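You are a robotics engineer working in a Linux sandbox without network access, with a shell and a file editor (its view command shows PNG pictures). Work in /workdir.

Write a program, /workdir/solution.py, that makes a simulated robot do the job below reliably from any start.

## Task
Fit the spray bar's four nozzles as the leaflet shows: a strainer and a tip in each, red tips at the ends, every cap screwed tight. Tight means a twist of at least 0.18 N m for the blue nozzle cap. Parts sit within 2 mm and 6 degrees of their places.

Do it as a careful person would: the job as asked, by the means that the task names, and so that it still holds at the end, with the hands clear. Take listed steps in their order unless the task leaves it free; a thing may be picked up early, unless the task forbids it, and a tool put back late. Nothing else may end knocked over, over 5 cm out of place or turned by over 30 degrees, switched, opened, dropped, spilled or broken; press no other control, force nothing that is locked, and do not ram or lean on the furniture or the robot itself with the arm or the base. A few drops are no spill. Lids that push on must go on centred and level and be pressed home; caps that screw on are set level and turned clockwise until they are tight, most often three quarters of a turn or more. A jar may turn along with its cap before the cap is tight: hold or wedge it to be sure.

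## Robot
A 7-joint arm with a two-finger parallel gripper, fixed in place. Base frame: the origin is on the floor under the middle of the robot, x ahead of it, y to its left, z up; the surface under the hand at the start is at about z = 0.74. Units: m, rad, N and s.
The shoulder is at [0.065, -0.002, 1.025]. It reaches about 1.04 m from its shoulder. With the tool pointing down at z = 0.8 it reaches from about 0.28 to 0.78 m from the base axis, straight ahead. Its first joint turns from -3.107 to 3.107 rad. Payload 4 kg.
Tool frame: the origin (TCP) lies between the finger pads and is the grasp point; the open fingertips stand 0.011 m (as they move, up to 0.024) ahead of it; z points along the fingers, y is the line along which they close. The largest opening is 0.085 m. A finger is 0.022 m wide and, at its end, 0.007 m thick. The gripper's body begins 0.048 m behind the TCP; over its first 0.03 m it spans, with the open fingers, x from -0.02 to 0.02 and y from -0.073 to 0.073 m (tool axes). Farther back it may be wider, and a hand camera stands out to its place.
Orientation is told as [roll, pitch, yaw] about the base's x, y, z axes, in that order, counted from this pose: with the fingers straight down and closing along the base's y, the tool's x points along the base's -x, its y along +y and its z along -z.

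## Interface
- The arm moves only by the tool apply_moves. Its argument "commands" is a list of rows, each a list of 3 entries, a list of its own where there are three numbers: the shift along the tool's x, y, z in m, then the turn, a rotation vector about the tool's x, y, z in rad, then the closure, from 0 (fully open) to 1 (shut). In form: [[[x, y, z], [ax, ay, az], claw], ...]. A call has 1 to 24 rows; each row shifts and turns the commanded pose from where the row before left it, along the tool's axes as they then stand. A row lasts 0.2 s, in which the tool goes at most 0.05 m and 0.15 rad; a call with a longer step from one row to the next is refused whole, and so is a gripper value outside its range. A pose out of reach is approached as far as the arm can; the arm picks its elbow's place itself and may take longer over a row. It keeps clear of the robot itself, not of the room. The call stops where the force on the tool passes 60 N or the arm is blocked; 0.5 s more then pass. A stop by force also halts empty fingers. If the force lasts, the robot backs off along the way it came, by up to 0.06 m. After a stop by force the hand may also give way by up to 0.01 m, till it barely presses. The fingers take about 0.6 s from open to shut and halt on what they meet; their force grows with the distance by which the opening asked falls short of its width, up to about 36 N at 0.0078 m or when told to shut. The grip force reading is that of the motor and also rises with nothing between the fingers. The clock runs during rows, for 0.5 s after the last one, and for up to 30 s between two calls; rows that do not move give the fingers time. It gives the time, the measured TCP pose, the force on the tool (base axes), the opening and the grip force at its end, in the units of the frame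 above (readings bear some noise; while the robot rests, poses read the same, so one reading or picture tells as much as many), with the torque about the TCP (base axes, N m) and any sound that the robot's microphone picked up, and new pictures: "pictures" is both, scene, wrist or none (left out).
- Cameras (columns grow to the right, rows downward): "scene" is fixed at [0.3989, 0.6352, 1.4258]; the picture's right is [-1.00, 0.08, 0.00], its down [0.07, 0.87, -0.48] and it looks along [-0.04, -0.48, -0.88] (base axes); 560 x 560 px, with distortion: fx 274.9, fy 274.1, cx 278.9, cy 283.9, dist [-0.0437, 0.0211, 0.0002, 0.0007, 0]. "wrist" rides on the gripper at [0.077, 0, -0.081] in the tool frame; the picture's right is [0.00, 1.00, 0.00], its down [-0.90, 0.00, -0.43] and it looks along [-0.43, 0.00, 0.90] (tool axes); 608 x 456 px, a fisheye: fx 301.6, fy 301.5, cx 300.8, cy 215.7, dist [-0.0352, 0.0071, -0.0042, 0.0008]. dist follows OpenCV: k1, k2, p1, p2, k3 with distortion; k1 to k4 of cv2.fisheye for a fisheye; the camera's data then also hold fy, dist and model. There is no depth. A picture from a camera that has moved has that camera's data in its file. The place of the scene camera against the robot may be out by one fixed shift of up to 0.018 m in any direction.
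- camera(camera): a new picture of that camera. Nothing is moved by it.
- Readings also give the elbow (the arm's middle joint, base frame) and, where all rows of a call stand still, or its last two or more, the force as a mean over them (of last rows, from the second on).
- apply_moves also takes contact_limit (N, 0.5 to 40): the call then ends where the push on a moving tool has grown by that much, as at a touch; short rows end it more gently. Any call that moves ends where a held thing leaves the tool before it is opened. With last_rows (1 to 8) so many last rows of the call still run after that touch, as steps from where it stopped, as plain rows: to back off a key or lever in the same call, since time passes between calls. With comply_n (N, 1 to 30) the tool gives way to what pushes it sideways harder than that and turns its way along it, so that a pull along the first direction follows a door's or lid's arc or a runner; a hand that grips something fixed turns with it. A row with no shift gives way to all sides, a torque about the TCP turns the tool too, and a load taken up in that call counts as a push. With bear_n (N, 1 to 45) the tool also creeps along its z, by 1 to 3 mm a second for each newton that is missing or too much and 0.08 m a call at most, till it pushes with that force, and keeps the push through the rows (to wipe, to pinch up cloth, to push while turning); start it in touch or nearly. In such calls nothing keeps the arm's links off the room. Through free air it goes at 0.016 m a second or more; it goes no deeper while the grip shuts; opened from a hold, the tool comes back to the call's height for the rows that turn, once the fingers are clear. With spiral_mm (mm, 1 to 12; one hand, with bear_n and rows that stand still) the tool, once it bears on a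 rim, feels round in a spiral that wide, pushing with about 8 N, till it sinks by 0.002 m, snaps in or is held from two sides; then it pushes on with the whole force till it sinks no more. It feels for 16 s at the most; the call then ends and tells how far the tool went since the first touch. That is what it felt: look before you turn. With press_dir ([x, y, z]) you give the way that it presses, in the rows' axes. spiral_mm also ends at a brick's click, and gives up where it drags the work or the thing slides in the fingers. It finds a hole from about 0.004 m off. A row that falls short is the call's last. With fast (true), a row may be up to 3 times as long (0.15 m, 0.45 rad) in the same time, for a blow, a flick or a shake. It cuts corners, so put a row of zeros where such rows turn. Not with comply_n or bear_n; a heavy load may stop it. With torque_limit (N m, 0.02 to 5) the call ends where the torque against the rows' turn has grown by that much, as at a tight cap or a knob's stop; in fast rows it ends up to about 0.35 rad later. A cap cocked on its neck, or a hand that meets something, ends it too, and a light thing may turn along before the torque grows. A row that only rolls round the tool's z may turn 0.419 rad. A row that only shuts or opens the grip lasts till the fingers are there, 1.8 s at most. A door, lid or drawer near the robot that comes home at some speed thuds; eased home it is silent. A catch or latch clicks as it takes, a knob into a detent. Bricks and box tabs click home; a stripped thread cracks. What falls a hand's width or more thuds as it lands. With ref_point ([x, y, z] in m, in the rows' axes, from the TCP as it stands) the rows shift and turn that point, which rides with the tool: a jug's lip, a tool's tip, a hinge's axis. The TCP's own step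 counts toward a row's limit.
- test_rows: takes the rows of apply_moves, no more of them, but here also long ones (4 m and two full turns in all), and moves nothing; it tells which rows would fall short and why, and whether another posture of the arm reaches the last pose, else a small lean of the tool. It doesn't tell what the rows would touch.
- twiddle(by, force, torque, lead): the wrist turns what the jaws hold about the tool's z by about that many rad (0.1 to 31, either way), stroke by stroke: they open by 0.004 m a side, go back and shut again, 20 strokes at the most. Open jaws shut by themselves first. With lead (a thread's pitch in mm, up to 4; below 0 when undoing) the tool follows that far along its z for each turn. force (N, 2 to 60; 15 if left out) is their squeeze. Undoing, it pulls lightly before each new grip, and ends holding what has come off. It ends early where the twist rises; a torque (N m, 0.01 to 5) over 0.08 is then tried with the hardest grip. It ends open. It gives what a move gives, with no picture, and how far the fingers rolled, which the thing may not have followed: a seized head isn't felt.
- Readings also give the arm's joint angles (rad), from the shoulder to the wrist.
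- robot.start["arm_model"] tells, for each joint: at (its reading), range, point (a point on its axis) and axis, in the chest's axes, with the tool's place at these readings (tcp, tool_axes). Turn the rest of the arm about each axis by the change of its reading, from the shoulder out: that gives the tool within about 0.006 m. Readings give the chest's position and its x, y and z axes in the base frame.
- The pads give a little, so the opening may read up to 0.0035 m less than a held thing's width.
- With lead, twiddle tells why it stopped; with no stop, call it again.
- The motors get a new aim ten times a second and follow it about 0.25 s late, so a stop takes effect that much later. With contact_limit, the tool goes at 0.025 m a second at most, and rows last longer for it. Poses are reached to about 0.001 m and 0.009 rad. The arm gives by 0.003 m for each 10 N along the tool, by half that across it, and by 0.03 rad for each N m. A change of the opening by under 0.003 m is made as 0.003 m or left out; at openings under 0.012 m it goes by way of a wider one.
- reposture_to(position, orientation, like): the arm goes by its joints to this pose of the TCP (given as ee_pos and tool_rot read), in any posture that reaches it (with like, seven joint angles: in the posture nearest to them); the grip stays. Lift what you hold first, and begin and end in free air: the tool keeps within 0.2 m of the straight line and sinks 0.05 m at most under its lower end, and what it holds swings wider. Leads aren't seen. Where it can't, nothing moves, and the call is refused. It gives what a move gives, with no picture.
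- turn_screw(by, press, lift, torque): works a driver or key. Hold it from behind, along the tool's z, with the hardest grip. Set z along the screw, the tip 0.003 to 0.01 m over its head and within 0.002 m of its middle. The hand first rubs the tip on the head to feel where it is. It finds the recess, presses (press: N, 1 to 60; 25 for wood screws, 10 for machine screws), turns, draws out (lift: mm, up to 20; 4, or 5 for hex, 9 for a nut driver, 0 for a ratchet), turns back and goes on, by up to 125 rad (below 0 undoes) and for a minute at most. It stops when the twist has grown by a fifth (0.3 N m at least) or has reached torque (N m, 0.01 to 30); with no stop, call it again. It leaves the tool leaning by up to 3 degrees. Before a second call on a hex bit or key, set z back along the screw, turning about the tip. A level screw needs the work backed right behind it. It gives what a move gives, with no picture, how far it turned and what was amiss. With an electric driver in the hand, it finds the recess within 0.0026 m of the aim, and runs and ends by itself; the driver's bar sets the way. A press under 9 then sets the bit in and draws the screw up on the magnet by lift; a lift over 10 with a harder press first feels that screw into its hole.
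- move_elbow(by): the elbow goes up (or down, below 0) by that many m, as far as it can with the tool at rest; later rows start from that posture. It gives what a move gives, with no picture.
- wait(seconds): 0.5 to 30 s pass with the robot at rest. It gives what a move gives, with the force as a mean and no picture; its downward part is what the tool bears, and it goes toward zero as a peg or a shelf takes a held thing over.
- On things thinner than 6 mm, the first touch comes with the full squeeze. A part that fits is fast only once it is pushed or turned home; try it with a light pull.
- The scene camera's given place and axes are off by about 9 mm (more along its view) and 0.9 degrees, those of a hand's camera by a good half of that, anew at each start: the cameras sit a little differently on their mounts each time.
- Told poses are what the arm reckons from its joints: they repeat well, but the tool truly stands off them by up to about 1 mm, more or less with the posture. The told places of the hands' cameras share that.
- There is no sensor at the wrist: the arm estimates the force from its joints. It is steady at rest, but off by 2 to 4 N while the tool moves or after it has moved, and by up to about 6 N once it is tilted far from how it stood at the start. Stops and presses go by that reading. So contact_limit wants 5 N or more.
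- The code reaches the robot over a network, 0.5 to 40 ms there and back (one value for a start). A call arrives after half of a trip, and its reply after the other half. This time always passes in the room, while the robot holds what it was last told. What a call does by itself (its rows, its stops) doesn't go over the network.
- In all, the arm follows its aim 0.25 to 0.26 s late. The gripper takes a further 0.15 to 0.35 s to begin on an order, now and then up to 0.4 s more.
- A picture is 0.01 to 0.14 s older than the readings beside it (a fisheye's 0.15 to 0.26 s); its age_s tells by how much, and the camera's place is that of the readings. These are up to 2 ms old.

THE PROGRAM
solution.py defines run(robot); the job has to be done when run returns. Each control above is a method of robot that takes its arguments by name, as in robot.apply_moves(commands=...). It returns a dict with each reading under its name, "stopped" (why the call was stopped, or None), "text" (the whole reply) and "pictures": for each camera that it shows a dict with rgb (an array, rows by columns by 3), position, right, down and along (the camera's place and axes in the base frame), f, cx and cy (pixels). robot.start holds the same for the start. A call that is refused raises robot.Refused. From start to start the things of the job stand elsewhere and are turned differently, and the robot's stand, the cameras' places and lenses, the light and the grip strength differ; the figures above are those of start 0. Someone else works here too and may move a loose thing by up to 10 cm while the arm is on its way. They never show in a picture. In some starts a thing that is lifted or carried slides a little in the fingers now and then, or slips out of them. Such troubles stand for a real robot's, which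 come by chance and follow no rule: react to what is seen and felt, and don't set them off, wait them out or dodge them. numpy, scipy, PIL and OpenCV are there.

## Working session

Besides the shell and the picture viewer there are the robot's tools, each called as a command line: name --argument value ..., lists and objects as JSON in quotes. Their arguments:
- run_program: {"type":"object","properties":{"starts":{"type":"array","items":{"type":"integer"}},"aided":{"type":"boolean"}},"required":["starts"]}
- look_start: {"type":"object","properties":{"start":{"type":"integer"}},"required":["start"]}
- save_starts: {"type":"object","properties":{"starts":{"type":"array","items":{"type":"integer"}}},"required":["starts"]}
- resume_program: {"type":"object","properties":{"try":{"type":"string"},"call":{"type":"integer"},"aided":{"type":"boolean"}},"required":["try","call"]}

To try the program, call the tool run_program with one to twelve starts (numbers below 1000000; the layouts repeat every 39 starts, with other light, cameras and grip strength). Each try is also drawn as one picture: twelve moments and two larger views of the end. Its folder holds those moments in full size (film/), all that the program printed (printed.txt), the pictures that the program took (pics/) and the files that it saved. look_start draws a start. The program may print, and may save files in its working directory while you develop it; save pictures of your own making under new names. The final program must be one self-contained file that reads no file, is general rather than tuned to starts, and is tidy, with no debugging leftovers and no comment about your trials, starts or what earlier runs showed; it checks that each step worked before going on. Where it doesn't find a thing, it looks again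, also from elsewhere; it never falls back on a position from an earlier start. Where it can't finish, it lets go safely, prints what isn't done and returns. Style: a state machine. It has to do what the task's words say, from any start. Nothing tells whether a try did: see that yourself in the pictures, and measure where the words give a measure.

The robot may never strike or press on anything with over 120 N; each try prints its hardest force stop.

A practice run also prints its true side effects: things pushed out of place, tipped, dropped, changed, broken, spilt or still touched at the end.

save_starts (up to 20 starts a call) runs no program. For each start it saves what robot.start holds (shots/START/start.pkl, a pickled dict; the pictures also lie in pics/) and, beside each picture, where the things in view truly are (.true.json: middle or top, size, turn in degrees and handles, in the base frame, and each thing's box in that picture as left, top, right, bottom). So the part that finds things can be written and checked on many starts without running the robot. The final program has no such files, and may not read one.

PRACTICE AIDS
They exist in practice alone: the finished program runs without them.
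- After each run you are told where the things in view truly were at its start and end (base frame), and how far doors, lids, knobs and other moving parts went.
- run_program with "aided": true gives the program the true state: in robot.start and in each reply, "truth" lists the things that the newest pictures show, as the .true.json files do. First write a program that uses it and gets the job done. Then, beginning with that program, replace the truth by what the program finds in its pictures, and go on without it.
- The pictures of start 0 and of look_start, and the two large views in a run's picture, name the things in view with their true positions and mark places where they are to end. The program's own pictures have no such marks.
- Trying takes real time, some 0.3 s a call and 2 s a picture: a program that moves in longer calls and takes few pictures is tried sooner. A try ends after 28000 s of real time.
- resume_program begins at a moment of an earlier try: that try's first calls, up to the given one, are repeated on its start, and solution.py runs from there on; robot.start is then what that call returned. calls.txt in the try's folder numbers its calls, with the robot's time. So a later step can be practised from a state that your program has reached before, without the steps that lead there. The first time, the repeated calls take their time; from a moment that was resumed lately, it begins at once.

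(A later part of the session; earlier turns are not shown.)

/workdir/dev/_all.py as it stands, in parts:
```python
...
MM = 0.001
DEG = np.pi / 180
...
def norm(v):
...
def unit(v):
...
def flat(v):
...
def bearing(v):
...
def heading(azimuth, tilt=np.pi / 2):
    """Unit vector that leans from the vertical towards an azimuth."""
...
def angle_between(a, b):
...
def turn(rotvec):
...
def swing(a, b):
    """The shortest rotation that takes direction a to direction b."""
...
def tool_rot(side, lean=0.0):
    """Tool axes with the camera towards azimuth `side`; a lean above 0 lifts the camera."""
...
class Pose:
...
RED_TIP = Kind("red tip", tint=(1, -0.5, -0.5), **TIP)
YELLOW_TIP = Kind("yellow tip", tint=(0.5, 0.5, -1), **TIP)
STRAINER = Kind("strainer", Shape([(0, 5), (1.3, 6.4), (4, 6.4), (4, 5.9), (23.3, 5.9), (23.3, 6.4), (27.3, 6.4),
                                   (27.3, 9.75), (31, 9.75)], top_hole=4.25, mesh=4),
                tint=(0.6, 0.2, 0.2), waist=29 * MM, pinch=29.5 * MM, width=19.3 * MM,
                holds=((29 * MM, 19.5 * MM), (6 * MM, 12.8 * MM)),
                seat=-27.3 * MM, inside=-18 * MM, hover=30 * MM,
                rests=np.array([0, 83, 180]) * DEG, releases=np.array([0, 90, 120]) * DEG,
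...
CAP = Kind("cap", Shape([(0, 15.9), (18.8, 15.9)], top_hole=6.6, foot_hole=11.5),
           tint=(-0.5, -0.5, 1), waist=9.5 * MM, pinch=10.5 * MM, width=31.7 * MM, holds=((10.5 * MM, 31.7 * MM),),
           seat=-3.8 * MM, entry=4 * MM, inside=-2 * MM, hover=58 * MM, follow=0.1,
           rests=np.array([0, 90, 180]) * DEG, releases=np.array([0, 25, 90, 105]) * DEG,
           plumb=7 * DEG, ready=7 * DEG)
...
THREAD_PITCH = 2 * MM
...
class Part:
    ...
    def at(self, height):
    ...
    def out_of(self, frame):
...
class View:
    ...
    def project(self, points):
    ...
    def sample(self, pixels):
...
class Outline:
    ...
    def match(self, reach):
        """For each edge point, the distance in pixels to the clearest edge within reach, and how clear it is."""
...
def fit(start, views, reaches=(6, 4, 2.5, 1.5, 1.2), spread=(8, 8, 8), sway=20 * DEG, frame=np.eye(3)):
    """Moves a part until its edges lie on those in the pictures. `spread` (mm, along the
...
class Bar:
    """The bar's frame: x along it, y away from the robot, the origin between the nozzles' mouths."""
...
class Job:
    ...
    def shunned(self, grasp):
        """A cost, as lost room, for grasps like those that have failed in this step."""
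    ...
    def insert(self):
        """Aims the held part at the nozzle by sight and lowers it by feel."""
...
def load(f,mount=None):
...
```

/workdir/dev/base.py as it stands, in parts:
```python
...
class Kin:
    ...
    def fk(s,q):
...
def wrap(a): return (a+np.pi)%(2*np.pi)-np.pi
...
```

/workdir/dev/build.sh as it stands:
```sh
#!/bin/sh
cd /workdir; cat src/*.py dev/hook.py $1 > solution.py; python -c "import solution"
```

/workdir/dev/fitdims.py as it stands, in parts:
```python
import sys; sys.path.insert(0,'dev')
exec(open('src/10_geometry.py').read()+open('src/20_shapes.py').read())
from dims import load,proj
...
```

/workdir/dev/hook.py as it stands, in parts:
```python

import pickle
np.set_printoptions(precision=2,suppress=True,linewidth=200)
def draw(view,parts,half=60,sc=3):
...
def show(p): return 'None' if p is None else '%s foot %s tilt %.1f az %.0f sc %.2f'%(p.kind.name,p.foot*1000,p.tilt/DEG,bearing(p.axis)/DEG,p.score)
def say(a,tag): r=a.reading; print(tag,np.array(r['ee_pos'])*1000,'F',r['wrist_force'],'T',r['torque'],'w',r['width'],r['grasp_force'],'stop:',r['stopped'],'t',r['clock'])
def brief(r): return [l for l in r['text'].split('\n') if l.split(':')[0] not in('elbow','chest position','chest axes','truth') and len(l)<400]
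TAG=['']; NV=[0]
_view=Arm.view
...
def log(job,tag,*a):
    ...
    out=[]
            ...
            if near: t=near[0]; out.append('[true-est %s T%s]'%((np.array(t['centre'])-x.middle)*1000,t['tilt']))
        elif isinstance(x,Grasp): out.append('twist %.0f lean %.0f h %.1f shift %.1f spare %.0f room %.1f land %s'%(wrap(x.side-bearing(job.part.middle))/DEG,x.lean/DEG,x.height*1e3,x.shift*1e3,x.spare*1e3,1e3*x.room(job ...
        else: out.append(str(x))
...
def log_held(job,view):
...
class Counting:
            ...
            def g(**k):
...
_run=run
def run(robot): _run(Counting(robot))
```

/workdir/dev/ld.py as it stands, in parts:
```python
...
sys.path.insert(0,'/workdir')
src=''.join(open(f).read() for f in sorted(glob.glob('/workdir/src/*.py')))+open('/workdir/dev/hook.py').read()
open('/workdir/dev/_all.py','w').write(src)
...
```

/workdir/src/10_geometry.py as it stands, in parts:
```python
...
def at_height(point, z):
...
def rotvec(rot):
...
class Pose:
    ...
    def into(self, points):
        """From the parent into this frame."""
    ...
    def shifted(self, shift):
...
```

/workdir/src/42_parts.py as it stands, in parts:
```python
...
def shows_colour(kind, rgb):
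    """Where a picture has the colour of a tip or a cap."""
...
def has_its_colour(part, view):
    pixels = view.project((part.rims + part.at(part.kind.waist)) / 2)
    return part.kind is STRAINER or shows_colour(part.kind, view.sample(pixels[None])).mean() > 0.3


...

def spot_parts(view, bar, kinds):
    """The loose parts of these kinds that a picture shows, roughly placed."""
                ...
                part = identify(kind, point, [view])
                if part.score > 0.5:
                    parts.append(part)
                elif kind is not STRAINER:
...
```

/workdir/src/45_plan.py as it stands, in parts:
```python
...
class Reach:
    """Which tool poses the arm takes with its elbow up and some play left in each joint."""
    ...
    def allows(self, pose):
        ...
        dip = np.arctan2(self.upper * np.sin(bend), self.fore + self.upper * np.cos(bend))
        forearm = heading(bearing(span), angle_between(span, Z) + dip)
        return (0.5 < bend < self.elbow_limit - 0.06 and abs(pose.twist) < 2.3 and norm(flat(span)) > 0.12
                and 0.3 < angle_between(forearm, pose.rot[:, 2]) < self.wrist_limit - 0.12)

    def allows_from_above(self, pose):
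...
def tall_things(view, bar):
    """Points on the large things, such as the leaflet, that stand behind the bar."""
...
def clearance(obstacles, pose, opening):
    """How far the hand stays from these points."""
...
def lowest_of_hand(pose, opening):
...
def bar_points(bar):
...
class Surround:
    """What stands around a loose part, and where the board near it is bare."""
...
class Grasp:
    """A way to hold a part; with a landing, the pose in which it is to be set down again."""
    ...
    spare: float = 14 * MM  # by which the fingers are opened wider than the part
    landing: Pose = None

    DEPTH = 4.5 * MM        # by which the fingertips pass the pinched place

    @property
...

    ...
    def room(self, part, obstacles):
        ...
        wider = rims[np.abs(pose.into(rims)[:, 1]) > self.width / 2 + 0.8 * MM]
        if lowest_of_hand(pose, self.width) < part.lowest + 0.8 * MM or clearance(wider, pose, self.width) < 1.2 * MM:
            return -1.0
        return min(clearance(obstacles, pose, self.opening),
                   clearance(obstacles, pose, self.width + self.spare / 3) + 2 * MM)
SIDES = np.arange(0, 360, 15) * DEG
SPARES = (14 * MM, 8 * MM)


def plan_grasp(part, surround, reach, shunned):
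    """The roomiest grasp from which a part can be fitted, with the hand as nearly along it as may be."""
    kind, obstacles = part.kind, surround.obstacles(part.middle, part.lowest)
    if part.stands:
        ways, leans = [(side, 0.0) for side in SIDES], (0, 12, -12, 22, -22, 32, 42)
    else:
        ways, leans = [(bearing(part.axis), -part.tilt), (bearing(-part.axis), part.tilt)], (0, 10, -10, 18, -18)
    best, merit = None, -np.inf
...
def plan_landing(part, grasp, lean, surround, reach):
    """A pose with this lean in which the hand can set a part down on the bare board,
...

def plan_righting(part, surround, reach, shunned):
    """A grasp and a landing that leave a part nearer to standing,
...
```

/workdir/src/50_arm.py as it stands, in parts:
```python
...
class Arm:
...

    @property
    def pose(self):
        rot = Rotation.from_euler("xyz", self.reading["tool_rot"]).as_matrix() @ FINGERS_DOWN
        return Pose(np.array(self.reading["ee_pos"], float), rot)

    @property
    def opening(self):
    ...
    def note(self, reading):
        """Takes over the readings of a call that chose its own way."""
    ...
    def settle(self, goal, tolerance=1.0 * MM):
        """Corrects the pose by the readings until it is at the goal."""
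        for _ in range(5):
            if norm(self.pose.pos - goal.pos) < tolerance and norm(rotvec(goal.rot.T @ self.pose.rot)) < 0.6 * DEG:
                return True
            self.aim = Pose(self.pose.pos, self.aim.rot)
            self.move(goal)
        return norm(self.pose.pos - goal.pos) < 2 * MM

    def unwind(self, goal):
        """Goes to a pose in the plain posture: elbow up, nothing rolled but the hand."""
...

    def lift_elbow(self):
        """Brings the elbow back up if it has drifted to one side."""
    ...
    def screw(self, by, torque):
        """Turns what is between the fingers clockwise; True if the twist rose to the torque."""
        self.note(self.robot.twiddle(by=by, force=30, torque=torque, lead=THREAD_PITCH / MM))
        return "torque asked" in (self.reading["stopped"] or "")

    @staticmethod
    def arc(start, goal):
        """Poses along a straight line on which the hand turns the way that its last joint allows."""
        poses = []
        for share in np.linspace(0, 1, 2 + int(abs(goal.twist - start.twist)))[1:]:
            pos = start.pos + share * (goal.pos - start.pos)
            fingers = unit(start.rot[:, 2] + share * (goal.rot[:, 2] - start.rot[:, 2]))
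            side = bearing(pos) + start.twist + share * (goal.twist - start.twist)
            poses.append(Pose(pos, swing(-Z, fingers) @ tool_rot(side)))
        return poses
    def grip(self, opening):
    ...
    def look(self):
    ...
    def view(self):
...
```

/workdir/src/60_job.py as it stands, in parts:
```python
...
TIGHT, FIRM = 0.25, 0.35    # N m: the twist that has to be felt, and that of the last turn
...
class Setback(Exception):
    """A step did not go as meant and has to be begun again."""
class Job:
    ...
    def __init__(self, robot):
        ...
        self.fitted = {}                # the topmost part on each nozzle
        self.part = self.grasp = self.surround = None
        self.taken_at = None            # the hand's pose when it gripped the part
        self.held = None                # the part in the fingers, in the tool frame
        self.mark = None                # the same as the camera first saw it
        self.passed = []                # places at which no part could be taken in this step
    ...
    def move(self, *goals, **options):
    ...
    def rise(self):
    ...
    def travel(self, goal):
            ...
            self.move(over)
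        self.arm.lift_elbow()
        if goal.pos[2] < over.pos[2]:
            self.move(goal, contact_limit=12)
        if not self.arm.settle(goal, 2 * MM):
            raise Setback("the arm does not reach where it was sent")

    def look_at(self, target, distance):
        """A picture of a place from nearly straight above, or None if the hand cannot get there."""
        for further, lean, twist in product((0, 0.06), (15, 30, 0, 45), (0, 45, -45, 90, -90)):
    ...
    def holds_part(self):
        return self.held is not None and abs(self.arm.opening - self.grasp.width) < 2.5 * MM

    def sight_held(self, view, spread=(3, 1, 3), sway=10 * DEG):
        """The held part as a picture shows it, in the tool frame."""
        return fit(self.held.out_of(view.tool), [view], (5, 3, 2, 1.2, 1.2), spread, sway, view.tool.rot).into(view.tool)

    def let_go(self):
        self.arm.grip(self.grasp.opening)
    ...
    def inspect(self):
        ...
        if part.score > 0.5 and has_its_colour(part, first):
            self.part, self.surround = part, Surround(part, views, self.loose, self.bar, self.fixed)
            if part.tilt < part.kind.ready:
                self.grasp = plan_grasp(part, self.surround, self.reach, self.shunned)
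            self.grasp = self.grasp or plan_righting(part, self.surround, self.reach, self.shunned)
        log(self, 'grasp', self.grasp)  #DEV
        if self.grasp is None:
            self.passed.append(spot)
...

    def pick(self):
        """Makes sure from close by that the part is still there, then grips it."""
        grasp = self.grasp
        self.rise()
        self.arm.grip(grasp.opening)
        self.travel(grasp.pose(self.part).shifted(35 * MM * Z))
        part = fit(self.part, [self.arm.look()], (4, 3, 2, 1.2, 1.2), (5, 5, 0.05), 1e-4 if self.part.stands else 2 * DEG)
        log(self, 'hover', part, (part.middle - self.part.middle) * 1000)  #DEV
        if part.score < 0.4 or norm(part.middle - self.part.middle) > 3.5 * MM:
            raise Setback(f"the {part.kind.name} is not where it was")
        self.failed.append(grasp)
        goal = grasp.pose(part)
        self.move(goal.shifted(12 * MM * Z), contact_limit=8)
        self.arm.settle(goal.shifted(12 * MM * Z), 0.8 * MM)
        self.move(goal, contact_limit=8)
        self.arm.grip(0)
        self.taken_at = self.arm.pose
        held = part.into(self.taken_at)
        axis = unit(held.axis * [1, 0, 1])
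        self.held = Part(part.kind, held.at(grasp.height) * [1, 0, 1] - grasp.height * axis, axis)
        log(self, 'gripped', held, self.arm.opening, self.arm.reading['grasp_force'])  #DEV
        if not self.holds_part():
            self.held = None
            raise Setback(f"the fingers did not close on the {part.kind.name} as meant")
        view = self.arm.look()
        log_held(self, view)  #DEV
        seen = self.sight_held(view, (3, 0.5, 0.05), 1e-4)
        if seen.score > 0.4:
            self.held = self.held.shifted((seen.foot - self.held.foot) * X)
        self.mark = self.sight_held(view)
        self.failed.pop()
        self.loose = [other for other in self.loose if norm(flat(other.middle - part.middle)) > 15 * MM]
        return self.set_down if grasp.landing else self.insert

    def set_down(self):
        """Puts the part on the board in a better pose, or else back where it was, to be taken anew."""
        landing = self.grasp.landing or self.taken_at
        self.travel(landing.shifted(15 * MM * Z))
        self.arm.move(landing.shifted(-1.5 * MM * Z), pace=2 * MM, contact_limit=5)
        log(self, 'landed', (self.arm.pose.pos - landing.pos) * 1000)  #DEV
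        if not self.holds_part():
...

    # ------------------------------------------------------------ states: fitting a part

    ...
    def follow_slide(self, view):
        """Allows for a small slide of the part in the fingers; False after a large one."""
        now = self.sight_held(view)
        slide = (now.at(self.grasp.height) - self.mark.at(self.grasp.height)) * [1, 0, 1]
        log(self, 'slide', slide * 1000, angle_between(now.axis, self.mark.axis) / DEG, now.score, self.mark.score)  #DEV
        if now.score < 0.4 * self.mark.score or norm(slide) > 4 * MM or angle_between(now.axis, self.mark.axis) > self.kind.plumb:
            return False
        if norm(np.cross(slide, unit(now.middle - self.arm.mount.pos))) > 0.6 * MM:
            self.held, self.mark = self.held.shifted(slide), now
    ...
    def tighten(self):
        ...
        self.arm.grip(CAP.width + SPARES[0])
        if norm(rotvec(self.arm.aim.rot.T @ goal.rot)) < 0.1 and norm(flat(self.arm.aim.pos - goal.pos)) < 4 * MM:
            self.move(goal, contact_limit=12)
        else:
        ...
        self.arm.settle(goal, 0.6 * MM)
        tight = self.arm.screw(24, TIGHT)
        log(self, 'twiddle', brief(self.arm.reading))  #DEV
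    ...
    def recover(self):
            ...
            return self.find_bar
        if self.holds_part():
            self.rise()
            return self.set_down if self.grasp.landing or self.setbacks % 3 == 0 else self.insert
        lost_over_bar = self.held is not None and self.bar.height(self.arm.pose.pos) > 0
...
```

View /workdir/dev/v/a.png

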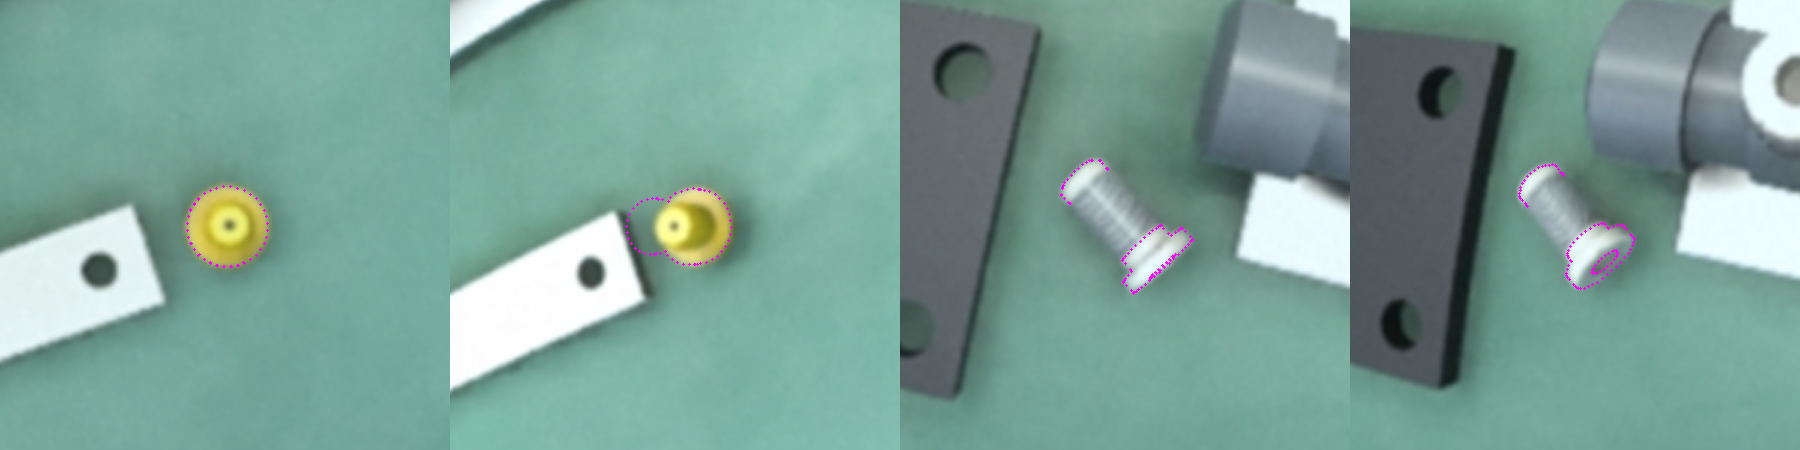

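```bash
cd /workdir && python - <<'E'
import re
def sub(f,a,b,n=1):
    s=open(f).read(); assert s.count(a)>=1,(f,a); open(f,'w').write(s.replace(a,b) if n==0 else s.replace(a,b,n))
# colours
sub('src/42_parts.py','''    pixels = view.project((part.rims + part.at(part.kind.waist)) / 2)
    return part.kind is STRAINER or shows_colour(part.kind, view.sample(pixels[None])).mean() > 0.3
''','''    rgb = view.sample(view.project((part.rims + part.at(part.kind.waist)) / 2)[None])
    if part.kind is STRAINER:
        return all(shows_colour(kind, rgb).mean() < 0.3 for kind in (RED_TIP, YELLOW_TIP, CAP))
    return shows_colour(part.kind, rgb).mean() > 0.3
''')
sub('src/42_parts.py','''                if part.score > 0.5:
''','''                if part.score > 0.5 and has_its_colour(part, view):
''')
# reach
sub('src/45_plan.py','''        forearm = heading(bearing(span), angle_between(span, Z) + dip)
        return (0.5 < bend < self.elbow_limit - 0.06 and abs(pose.twist) < 2.3 and norm(flat(span)) > 0.12
                and 0.3 < angle_between(forearm, pose.rot[:, 2]) < self.wrist_limit - 0.12)
''','''        forearm = turn(bearing(span) * Z) @ turn((angle_between(span, Z) + dip) * Y)
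        camera, _, fingers = pose.rot.T @ forearm
        forearm_roll = bearing(fingers)
        hand_roll = wrap(bearing(-swing(fingers, Z) @ camera) - forearm_roll)
        return (0.5 < bend < self.elbow_limit - 0.06 and norm(flat(span)) > 0.15
                and abs(forearm_roll) < 1.5 and max(abs(hand_roll), abs(pose.twist)) < 2.4
                and 0.3 < angle_between(fingers, Z) < self.wrist_limit - 0.12)
''')
# grasp
sub('src/45_plan.py','''    landing: Pose = None

''','''    landing: Pose = None
    askew: bool = False     # whether the part may turn between the fingers as they shut

''')
sub('src/45_plan.py','''        if lowest_of_hand(pose, self.width) < part.lowest + 0.8 * MM or clearance(wider, pose, self.width) < 1.2 * MM:
            return -1.0
''','''        lowest = lowest_of_hand(pose, part.kind.width if self.askew else self.width)
        if lowest < part.lowest + 0.8 * MM or clearance(wider, pose, self.width) < 1.2 * MM:
            return -1.0
''')
s=open('src/45_plan.py').read(); i=s.index('def plan_righting')
s=s[:i]+'''def first_that_works(options, part, surround, reach):
    """Of (cost, grasp, lean for landing), the cheapest with ample room, else the cheapest with any."""
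    obstacles = surround.obstacles(part.middle, part.lowest)
    fallback = None
    for _, grasp, lean in sorted(options, key=lambda option: option[0]):
        room = grasp.room(part, obstacles) if reach.allows_from_above(grasp.pose(part)) else -1.0
        if room > (3 * MM if fallback else 0.3 * MM):
            landing = plan_landing(part, grasp, lean, surround, reach)
            if landing and room > 3 * MM:
                return replace(grasp, landing=landing)
            fallback = fallback or landing and replace(grasp, landing=landing)
    return fallback


def plan_righting(part, surround, reach, shunned):
    """A grasp and a landing that leave a part nearer to standing."""
    kind, options = part.kind, []
    aims = [tilt for tilt in kind.releases if tilt < part.tilt - kind.plumb]
    azimuths = [bearing(part.axis)] if np.sin(part.tilt) > np.sin(kind.plumb) else SIDES[:12:3]
    for aim, azimuth, way, (height, width), lean, shift, spare in product(
            aims, azimuths, (1, -1), kind.holds, np.arange(-35, 51, 5) * DEG, SHIFTS, SPARES):
        grasp = Grasp(azimuth + (way < 0) * np.pi, lean, height, width, shift, spare)
        new_lean = lean + way * (part.tilt - aim)
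        if -42 * DEG < new_lean < 68 * DEG:
            cost = 4 * aim + abs(lean) + new_lean ** 2 + 20 * abs(shift) + 0.5 * (spare < 10 * MM) + 200 * shunned(grasp)
            options.append((cost, grasp, new_lean))
    return first_that_works(options, part, surround, reach)


def plan_moving(part, surround, reach, shunned):
    """Any grasp at all by which a part that is hemmed in can be carried to where there is room."""
    kind, options = part.kind, []
    for side, share in product(SIDES, (0.3, 0.5, 0.7, 0.9)):
        height = share * kind.shape.length
        width = 2 * np.abs((part.rims - part.at(height)) @ tool_rot(side)[:, 1]).max()
        for lean, shift, spare in product(np.array([0, 15, -15, 30, -30, 45]) * DEG, SHIFTS[::2], (10 * MM, 5 * MM)):
            grasp = Grasp(side, lean, height, width, shift, spare, askew=True)
            cost = (abs(lean) + 20 * abs(shift) + 0.5 * (spare < 10 * MM) + 200 * shunned(grasp)
                    + 40 * width + 60 * abs(height - kind.waist))
            options.append((cost, grasp, lean))
    return first_that_works(options, part, surround, reach)
'''
open('src/45_plan.py','w').write(s)
sub('src/45_plan.py','''SPARES = (14 * MM, 8 * MM)
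''','''SHIFTS = np.array([-6.5, -3.5, 0, 3.5, 6.5]) * MM
SPARES = (14 * MM, 8 * MM)
''')
# arm
sub('src/50_arm.py','''    def lift_elbow(self):''','''    @property
    def is_plain(self):
        """Whether the posture is near the plain one."""
        return (np.abs(self.reading["joint angles"][2::2]) < [1.1, 1.7, 2.6]).all()

    def lift_elbow(self):''')
sub('src/50_arm.py','''        """Turns what is between the fingers clockwise; True if the twist rose to the torque."""
        self.note(self.robot.twiddle(by=by, force=30, torque=torque, lead=THREAD_PITCH / MM))
        return "torque asked" in (self.reading["stopped"] or "")

    @staticmethod
    def arc(start, goal):
        """Poses along a straight line on which the hand turns the way that its last joint allows."""
        poses = []
        for share in np.linspace(0, 1, 2 + int(abs(goal.twist - start.twist)))[1:]:
            pos = start.pos + share * (goal.pos - start.pos)
            fingers = unit(start.rot[:, 2] + share * (goal.rot[:, 2] - start.rot[:, 2]))
            side = bearing(pos) + start.twist + share * (goal.twist - start.twist)
''','''        """Turns what is between the fingers clockwise, by `by` at most; True if the twist rose to the torque."""
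        while by > 0.5:
            self.note(self.robot.twiddle(by=by, force=30, torque=torque, lead=THREAD_PITCH / MM))
            if self.reading["stopped"]:
                return "torque asked" in self.reading["stopped"]
            by -= max(abs(self.reading["fingers rolled"]), 1.0)
        return False

    def arc(self, start, goal):
        """Poses along a straight line on which the hand turns the way that its last joint allows."""
        roll = self.reading["joint angles"][6]
        twist = roll + wrap(start.twist - roll)
        poses = []
        for share in np.linspace(0, 1, 2 + int(abs(goal.twist - twist)))[1:]:
            pos = start.pos + share * (goal.pos - start.pos)
            fingers = unit(start.rot[:, 2] + share * (goal.rot[:, 2] - start.rot[:, 2]))
            side = bearing(pos) + twist + share * (goal.twist - twist)
''')
E
python - <<'E'
import sys; sys.path.insert(0,'/workdir/dev')
from ld import *
import base
st=pickle.load(open('/workdir/shots/24/start.pkl','rb')); K=base.Kin(st); R=Reach(st); rng=np.random.default_rng(0)
for i in range(8):
    q=np.array([rng.uniform(0,1.3),rng.uniform(.3,.9),0,rng.uniform(1,2.2),rng.uniform(-1.5,1.5),rng.uniform(.4,1.5),rng.uniform(-2.5,2.5)])
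    p,rot,_,_=K.fk(q); pose=Pose(p,rot); self=R
    span = pose.pos - self.hand * pose.rot[:, 2] - self.shoulder
    bend = np.arccos(np.clip((span @ span - self.upper ** 2 - self.fore ** 2) / (2 * self.upper * self.fore), -1, 1))
    dip = np.arctan2(self.upper * np.sin(bend), self.fore + self.upper * np.cos(bend))
    forearm = turn(bearing(span) * Z) @ turn((angle_between(span, Z) + dip) * Y)
    camera, _, fingers = pose.rot.T @ forearm
    fr=bearing(fingers); hr=wrap(bearing(-swing(fingers, Z) @ camera) - fr)
    print(q[3:],np.array([bend,fr,angle_between(fingers,Z),hr,pose.twist]))
E
grep -rn "fingers rolled" /workdir/runs/00*/printed.txt | head -3 | cut -c1-300
```

```text
[ 1.05 -1.45  1.29  2.06] [ 1.03  1.45  1.29 -2.05  1.49]
[ 1.65  1.31  1.3  -2.49] [ 1.63 -1.3   1.3   2.48 -1.16]
[ 1.88 -0.97  1.35  0.21] [ 1.86  0.97  1.35 -0.2  -0.72]
[ 1.03 -1.13  1.14  0.74] [ 1.01  1.12  1.13 -0.72  0.14]
[2.2  1.44 1.15 0.75] [ 2.18 -1.43  1.16 -0.76  2.61]
[ 1.16  0.66  0.98 -0.95] [ 1.14 -0.66  0.99  0.95 -0.42]
[ 2.12 -0.43  1.03 -0.89] [ 2.1   0.43  1.04  0.9  -1.62]
[1.47 1.17 0.65 0.62] [ 1.45 -1.16  0.66 -0.62  1.7 ]
/workdir/runs/008_start5/printed.txt:70:fingers rolled: 9.006
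/workdir/runs/008_start5/printed.txt:71:strokes: 4 ['stopped', 'text', 'clock', 'ee_pos', 'tool_rot', 'wrist_force', 'mean force', 'torque', 'width', 'grasp_force', 'joint angles', 'elbow', 'chest position', 'chest axes', 'fingers rolled', 'strokes', 'truth', 'pictures']
/workdir/runs/008_start5/printed.txt:85:fingers rolled: 9.006
```

```bash
cd /workdir && python - <<'E'
def sub(f,a,b):
    s=open(f).read(); assert s.count(a)==1,(f,a,s.count(a)); open(f,'w').write(s.replace(a,b))
J='src/60_job.py'
sub('src/50_arm.py','''        for _ in range(5):
            if norm(self.pose.pos - goal.pos) < tolerance and norm(rotvec(goal.rot.T @ self.pose.rot)) < 0.6 * DEG:
                return True
            self.aim = Pose(self.pose.pos, self.aim.rot)
            self.move(goal)
        return norm(self.pose.pos - goal.pos) < 2 * MM
''','''        for _ in range(5):
            if self.pose.is_near(goal, tolerance, 0.6 * DEG):
                break
            self.aim = Pose(self.pose.pos, self.aim.rot)
            self.move(goal)
        return self.pose.is_near(goal, 2 * MM, 2 * DEG)
''')
sub('src/10_geometry.py','''    @property
    def twist(self):''','''    def is_near(self, other, distance, angle):
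        return norm(self.pos - other.pos) < distance and norm(rotvec(self.rot.T @ other.rot)) < angle

    @property
    def twist(self):''')
sub(J,'''        self.arm.lift_elbow()
        if goal.pos[2] < over.pos[2]:
''','''        self.arm.lift_elbow()
        if not (self.arm.is_plain and self.arm.pose.is_near(over, 10 * MM, 3 * DEG)):
            log(self, 'UNWIND', self.arm.reading['joint angles'], self.arm.pose.pos * 1000, over.pos * 1000)  #DEV
            self.move(self.arm.aim.shifted(80 * MM * Z))
            self.arm.unwind(over.shifted(80 * MM * Z))
            self.move(over)
        if goal.pos[2] < over.pos[2]:
''')
sub(J,'''        return self.held is not None and abs(self.arm.opening - self.grasp.width) < 2.5 * MM

    def sight_held(self, view, spread=(3, 1, 3), sway=10 * DEG):
        """The held part as a picture shows it, in the tool frame."""
        return fit(self.held.out_of(view.tool), [view], (5, 3, 2, 1.2, 1.2), spread, sway, view.tool.rot).into(view.tool)

''','''        return self.held is not None and self.arm.opening > 5 * MM

''')
sub('src/42_parts.py','''def spot_parts(''','''def sight_held(guess, view, spread=(3, 1, 3), sway=10 * DEG):
    """A part between the fingers as a picture shows it; both it and the guess are in the tool frame."""
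    return fit(guess.out_of(view.tool), [view], (5, 3, 2, 1.2, 1.2), spread, sway, view.tool.rot).into(view.tool)


def spot_parts(''')
sub(J,'''            self.part, self.surround = part, Surround(part, views, self.loose, self.bar, self.fixed)
            if part.tilt < part.kind.ready:
                self.grasp = plan_grasp(part, self.surround, self.reach, self.shunned)
            self.grasp = self.grasp or plan_righting(part, self.surround, self.reach, self.shunned)
''','''            self.part, surround = part, Surround(part, views, self.loose, self.bar, self.fixed)
            for plan in (plan_grasp, plan_righting, plan_moving):
                self.grasp = self.grasp or plan(part, surround, self.reach, self.shunned)
''')
sub(J,"self.part = self.grasp = self.surround = None","self.part = self.grasp = None")
sub(J,"        log(self, 'grasp', self.grasp)  #DEV\n","            self.surround = surround  #DEV\n        log(self, 'grasp', self.grasp)  #DEV\n")
sub('src/45_plan.py','''    kind, obstacles = part.kind, surround.obstacles(part.middle, part.lowest)
    if part.stands:
''','''    kind, obstacles = part.kind, surround.obstacles(part.middle, part.lowest)
    if part.tilt > kind.ready:
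        return None
    if part.stands:
''')
s=open(J).read(); i=s.index('    def pick(self):'); j=s.index('    # ------------------------------------------------------------ states: fitting a part')
s=s[:i]+'''    def pick(self):
        """Makes sure from close by that the part is still there, then grips it."""
        grasp = self.grasp
        self.failed.append(grasp)
        self.rise()
        self.arm.grip(grasp.opening)
        self.travel(grasp.pose(self.part).shifted(35 * MM * Z))
        part = fit(self.part, [self.arm.look()], (4, 3, 2, 1.2, 1.2), (5, 5, 0.05), 1e-4 if self.part.stands else 2 * DEG)
        log(self, 'hover', part, (part.middle - self.part.middle) * 1000)  #DEV
        if part.score < 0.4 or norm(part.middle - self.part.middle) > 3.5 * MM:
            raise Setback(f"the {part.kind.name} is not where it was")
        goal = grasp.pose(part)
        self.move(goal.shifted(12 * MM * Z), contact_limit=8)
        self.arm.settle(goal.shifted(12 * MM * Z), 0.8 * MM)
        self.move(goal, contact_limit=8)
        self.arm.grip(0)
        log(self, 'gripped', part.into(self.arm.pose), self.arm.opening, self.arm.reading['grasp_force'])  #DEV
        narrowest = part.kind.width / 2 if grasp.askew else grasp.width - 2.5 * MM
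        if not narrowest < self.arm.opening < grasp.width + 2.5 * MM:
            raise Setback(f"the fingers did not close on the {part.kind.name} as meant")
        self.failed.pop()
        self.loose = [other for other in self.loose if norm(flat(other.middle - part.middle)) > 15 * MM]
        self.taken_at, self.gap = self.arm.pose, self.arm.opening
        self.held = part.into(self.taken_at)
        return self.set_down if grasp.landing else self.gauge

    def gauge(self):
        """Measures how the part sits in the fingers, which have centred it between them."""
        axis, pinched = unit(self.held.axis * [1, 0, 1]), self.held.at(self.grasp.height) * [1, 0, 1]
        self.held = Part(self.kind, pinched - self.grasp.height * axis, axis)
        view = self.arm.look()
        log_held(self, view)  #DEV
        seen = sight_held(self.held, view, (3, 0.5, 0.05), 1e-4)
        if seen.score > 0.4:
            self.held = self.held.shifted((seen.foot - self.held.foot) * X)
        self.mark = sight_held(self.held, view)
        return self.insert

    def set_down(self):
        """Puts the part on the board in a better pose, or else back where it was, to be taken anew."""
        landing = self.grasp.landing or self.taken_at
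        self.travel(landing.shifted(20 * MM * Z))
        under_fingers = lowest_of_hand(landing, self.arm.opening) - self.held.out_of(landing).lowest
        self.arm.move(landing.shifted(-max(under_fingers - MM, 1.5 * MM) * Z), pace=2 * MM, contact_limit=5)
        log(self, 'landed', (self.arm.pose.pos - landing.pos) * 1000, self.arm.reading['stopped'] and self.arm.reading['stopped'][:50])  #DEV
        if not self.holds_part():
            raise Setback(f"the {self.kind.name} has left the fingers")
        self.part = self.held.out_of(self.arm.pose)
        self.let_go()
        self.setbacks += 1
        return self.inspect

'''+s[j:]
open(J,'w').write(s)
sub(J,'''        self.held = None                # the part in the fingers, in the tool frame
''','''        self.gap = None                 # the fingers' opening then
        self.held = None                # the part in the fingers, in the tool frame
''')
sub(J,'''        now = self.sight_held(view)
        slide =''','''        now = sight_held(self.held, view)
        if now.score < 0.6 * self.mark.score:
            guesses = [self.held.shifted(np.array([x, 0, z]) * MM) for x in (-6, 0, 6) for z in range(-36, 13, 6)]
            now = max([sight_held(guess, view) for guess in guesses] + [replace(now, score=now.score + 0.15)],
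                      key=lambda part: part.score)
        slide =''')
sub(J,'''        if now.score < 0.4 * self.mark.score or norm(slide) > 4 * MM or angle_between(now.axis, self.mark.axis) > self.kind.plumb:
            return False
''','''        if (abs(self.arm.opening - self.gap) > 1.2 * MM or norm(slide) > 4 * MM
                or angle_between(now.axis, self.mark.axis) > self.kind.plumb):
            return False
''')
sub(J,'''        if norm(rotvec(self.arm.aim.rot.T @ goal.rot)) < 0.1 and norm(flat(self.arm.aim.pos - goal.pos)) < 4 * MM:
''','''        if self.arm.aim.is_near(Pose(at_height(goal.pos, self.arm.aim.pos[2]), goal.rot), 4 * MM, 0.1):
''')
sub(J,"tight = self.arm.screw(24, TIGHT)","tight = self.arm.screw(26, TIGHT)")
sub(J,'''        if self.holds_part():
            self.rise()
            return self.set_down if''','''        self.arm.move(self.arm.aim)
        if self.holds_part():
            self.rise()
            return self.set_down if''')
H='dev/hook.py'
sub(H,"import pickle\n","""import pickle,builtins
def print(*a):
    if not LOGGING: return builtins.print(*a)
    with open('log.txt','a') as f: builtins.print(*a,file=f)
    if str(a[0]).startswith(('All four','Not done')): builtins.print(*a)
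LOGGING=[]
""")
sub(H,"def run(robot): _run(Counting(robot))","def run(robot): LOGGING.append(1); _run(Counting(robot))")
sub(H,"room %.1f land %s'%(","room %.1f w %.1f %s land %s'%(")
sub(H,"job.part.lowest)),x.landing and","job.part.lowest)),x.width*1e3,'ASKEW' if x.askew else '',x.landing and")
sub(H,"def brief(r): return [l for l in r['text'].split('\\n') if l.split(':')[0] not in('elbow','chest position','chest axes','truth') and len(l)<400]","def brief(r): return [l for l in r['text'].split('\\n') if l.split(':')[0] in('clock','ee_pos','mean force','fingers rolled','strokes','stopped') and len(l)<400]")
E
cat > dev/t_fix.py <<'E'
import sys,time,re; sys.path.insert(0,'dev')
from ld import *
def V(run,n): return load(glob.glob(f'runs/{run}/v{n:03d}_*.pkl')[0])
def barof(run):
    l=[l for l in open(f'runs/{run}/printed.txt') if l.startswith('   bar')][0]; m=re.match(r'   bar \[(.*?)\] (\S+)',l)
    return Bar(np.array(m.group(1).split(),float)*MM,float(m.group(2))*DEG)
def desc(part,g,sur):
    if g is None: return 'None'
    return 'twist %.0f lean %.0f h %.1f shift %.1f spare %.0f room %.1f w %.1f askew %.0f land %s'%(wrap(g.side-bearing(part.middle))/DEG,g.lean/DEG,g.height*1e3,g.shift*1e3,g.spare*1e3,1e3*g.room(part,sur.obstacles(part.middle,part.lowest)),g.width*1e3,wrap(g.side-bearing(part.axis))/DEG,g.landing and show(part.into(g.pose(part)).out_of(g.landing)))
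if __name__=='__main__':
  for run,n,part in (('013_start9',39,Part(STRAINER,np.array([332.1,520.41,752.88])*MM,heading(-80*DEG,83*DEG))),('013_start24',34,Part(STRAINER,np.array([97.77,474.75,753.04])*MM,heading(-125*DEG,83*DEG)))):
    bar=barof(run); reach=Reach(pickle.load(open(f'shots/{run.split("start")[1]}/start.pkl','rb'))); fixed=np.vstack([bar_points(bar),tall_things(V(run,2),bar)])
    sur=Surround(part,[V(run,n),V(run,n+1)],[],bar,fixed)
    for plan in (plan_righting,plan_moving):
        t=time.time(); g=plan(part,sur,reach,lambda g:0); print(run,plan.__name__,desc(part,g,sur),'%.1fs'%(time.time()-t))
  for run,n,held in (('013_start9',17,Part(STRAINER,np.array([-.19,0,48.62])*MM,-Z)),('013_start13',56,Part(YELLOW_TIP,np.array([-.3,0,37])*MM,-Z))):
    mark=sight_held(held,V(run,n-1)); view=V(run,n); now=sight_held(held,view); t=time.time()
    guesses = [held.shifted(np.array([x, 0, z]) * MM) for x in (-6, 0, 6) for z in range(-36, 13, 6)]
    best=max([sight_held(g,view) for g in guesses],key=lambda p:p.score); print(show(mark),'|',show(now),'|',show(best),time.time()-t)
E
python dev/t_fix.py
```

```text
013_start9 plan_righting None 0.2s
013_start9 plan_moving twist 124 lean 0 h 15.5 shift 0.0 spare 10 room 9.7 w 34.4 askew -100 land strainer foot [569.16 110.71 752.66] tilt 83.0 az -159 sc 0.00 0.9s
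013_start24 plan_righting None 0.0s
013_start24 plan_moving twist -19 lean 0 h 27.9 shift 0.0 spare 10 room 25.0 w 19.9 askew -175 land strainer foot [475.3  177.09 753.17] tilt 83.0 az -76 sc 0.00 0.0s
strainer foot [-1.88  1.13 50.93] tilt 178.1 az -108 sc 0.75 | strainer foot [ 1.24  0.24 48.81] tilt 176.7 az -152 sc 0.14 | strainer foot [-4.38  0.17 14.37] tilt 178.4 az -5 sc 0.66 0.1532144546508789
yellow tip foot [ 0.11  0.06 37.24] tilt 177.7 az -172 sc 0.89 | yellow tip foot [-0.47  0.12 37.15] tilt 178.9 az 25 sc 0.35 | yellow tip foot [ 6.88 -0.35 24.65] tilt 177.0 az 104 sc 0.45 0.16521668434143066
```

```bash
cd /workdir && sed -i 's/score=now.score + 0.15/score=now.score + 0.2/' src/60_job.py && dev/build.sh && python -m pyflakes solution.py 2>/dev/null | head
```

```text
(no output)
```

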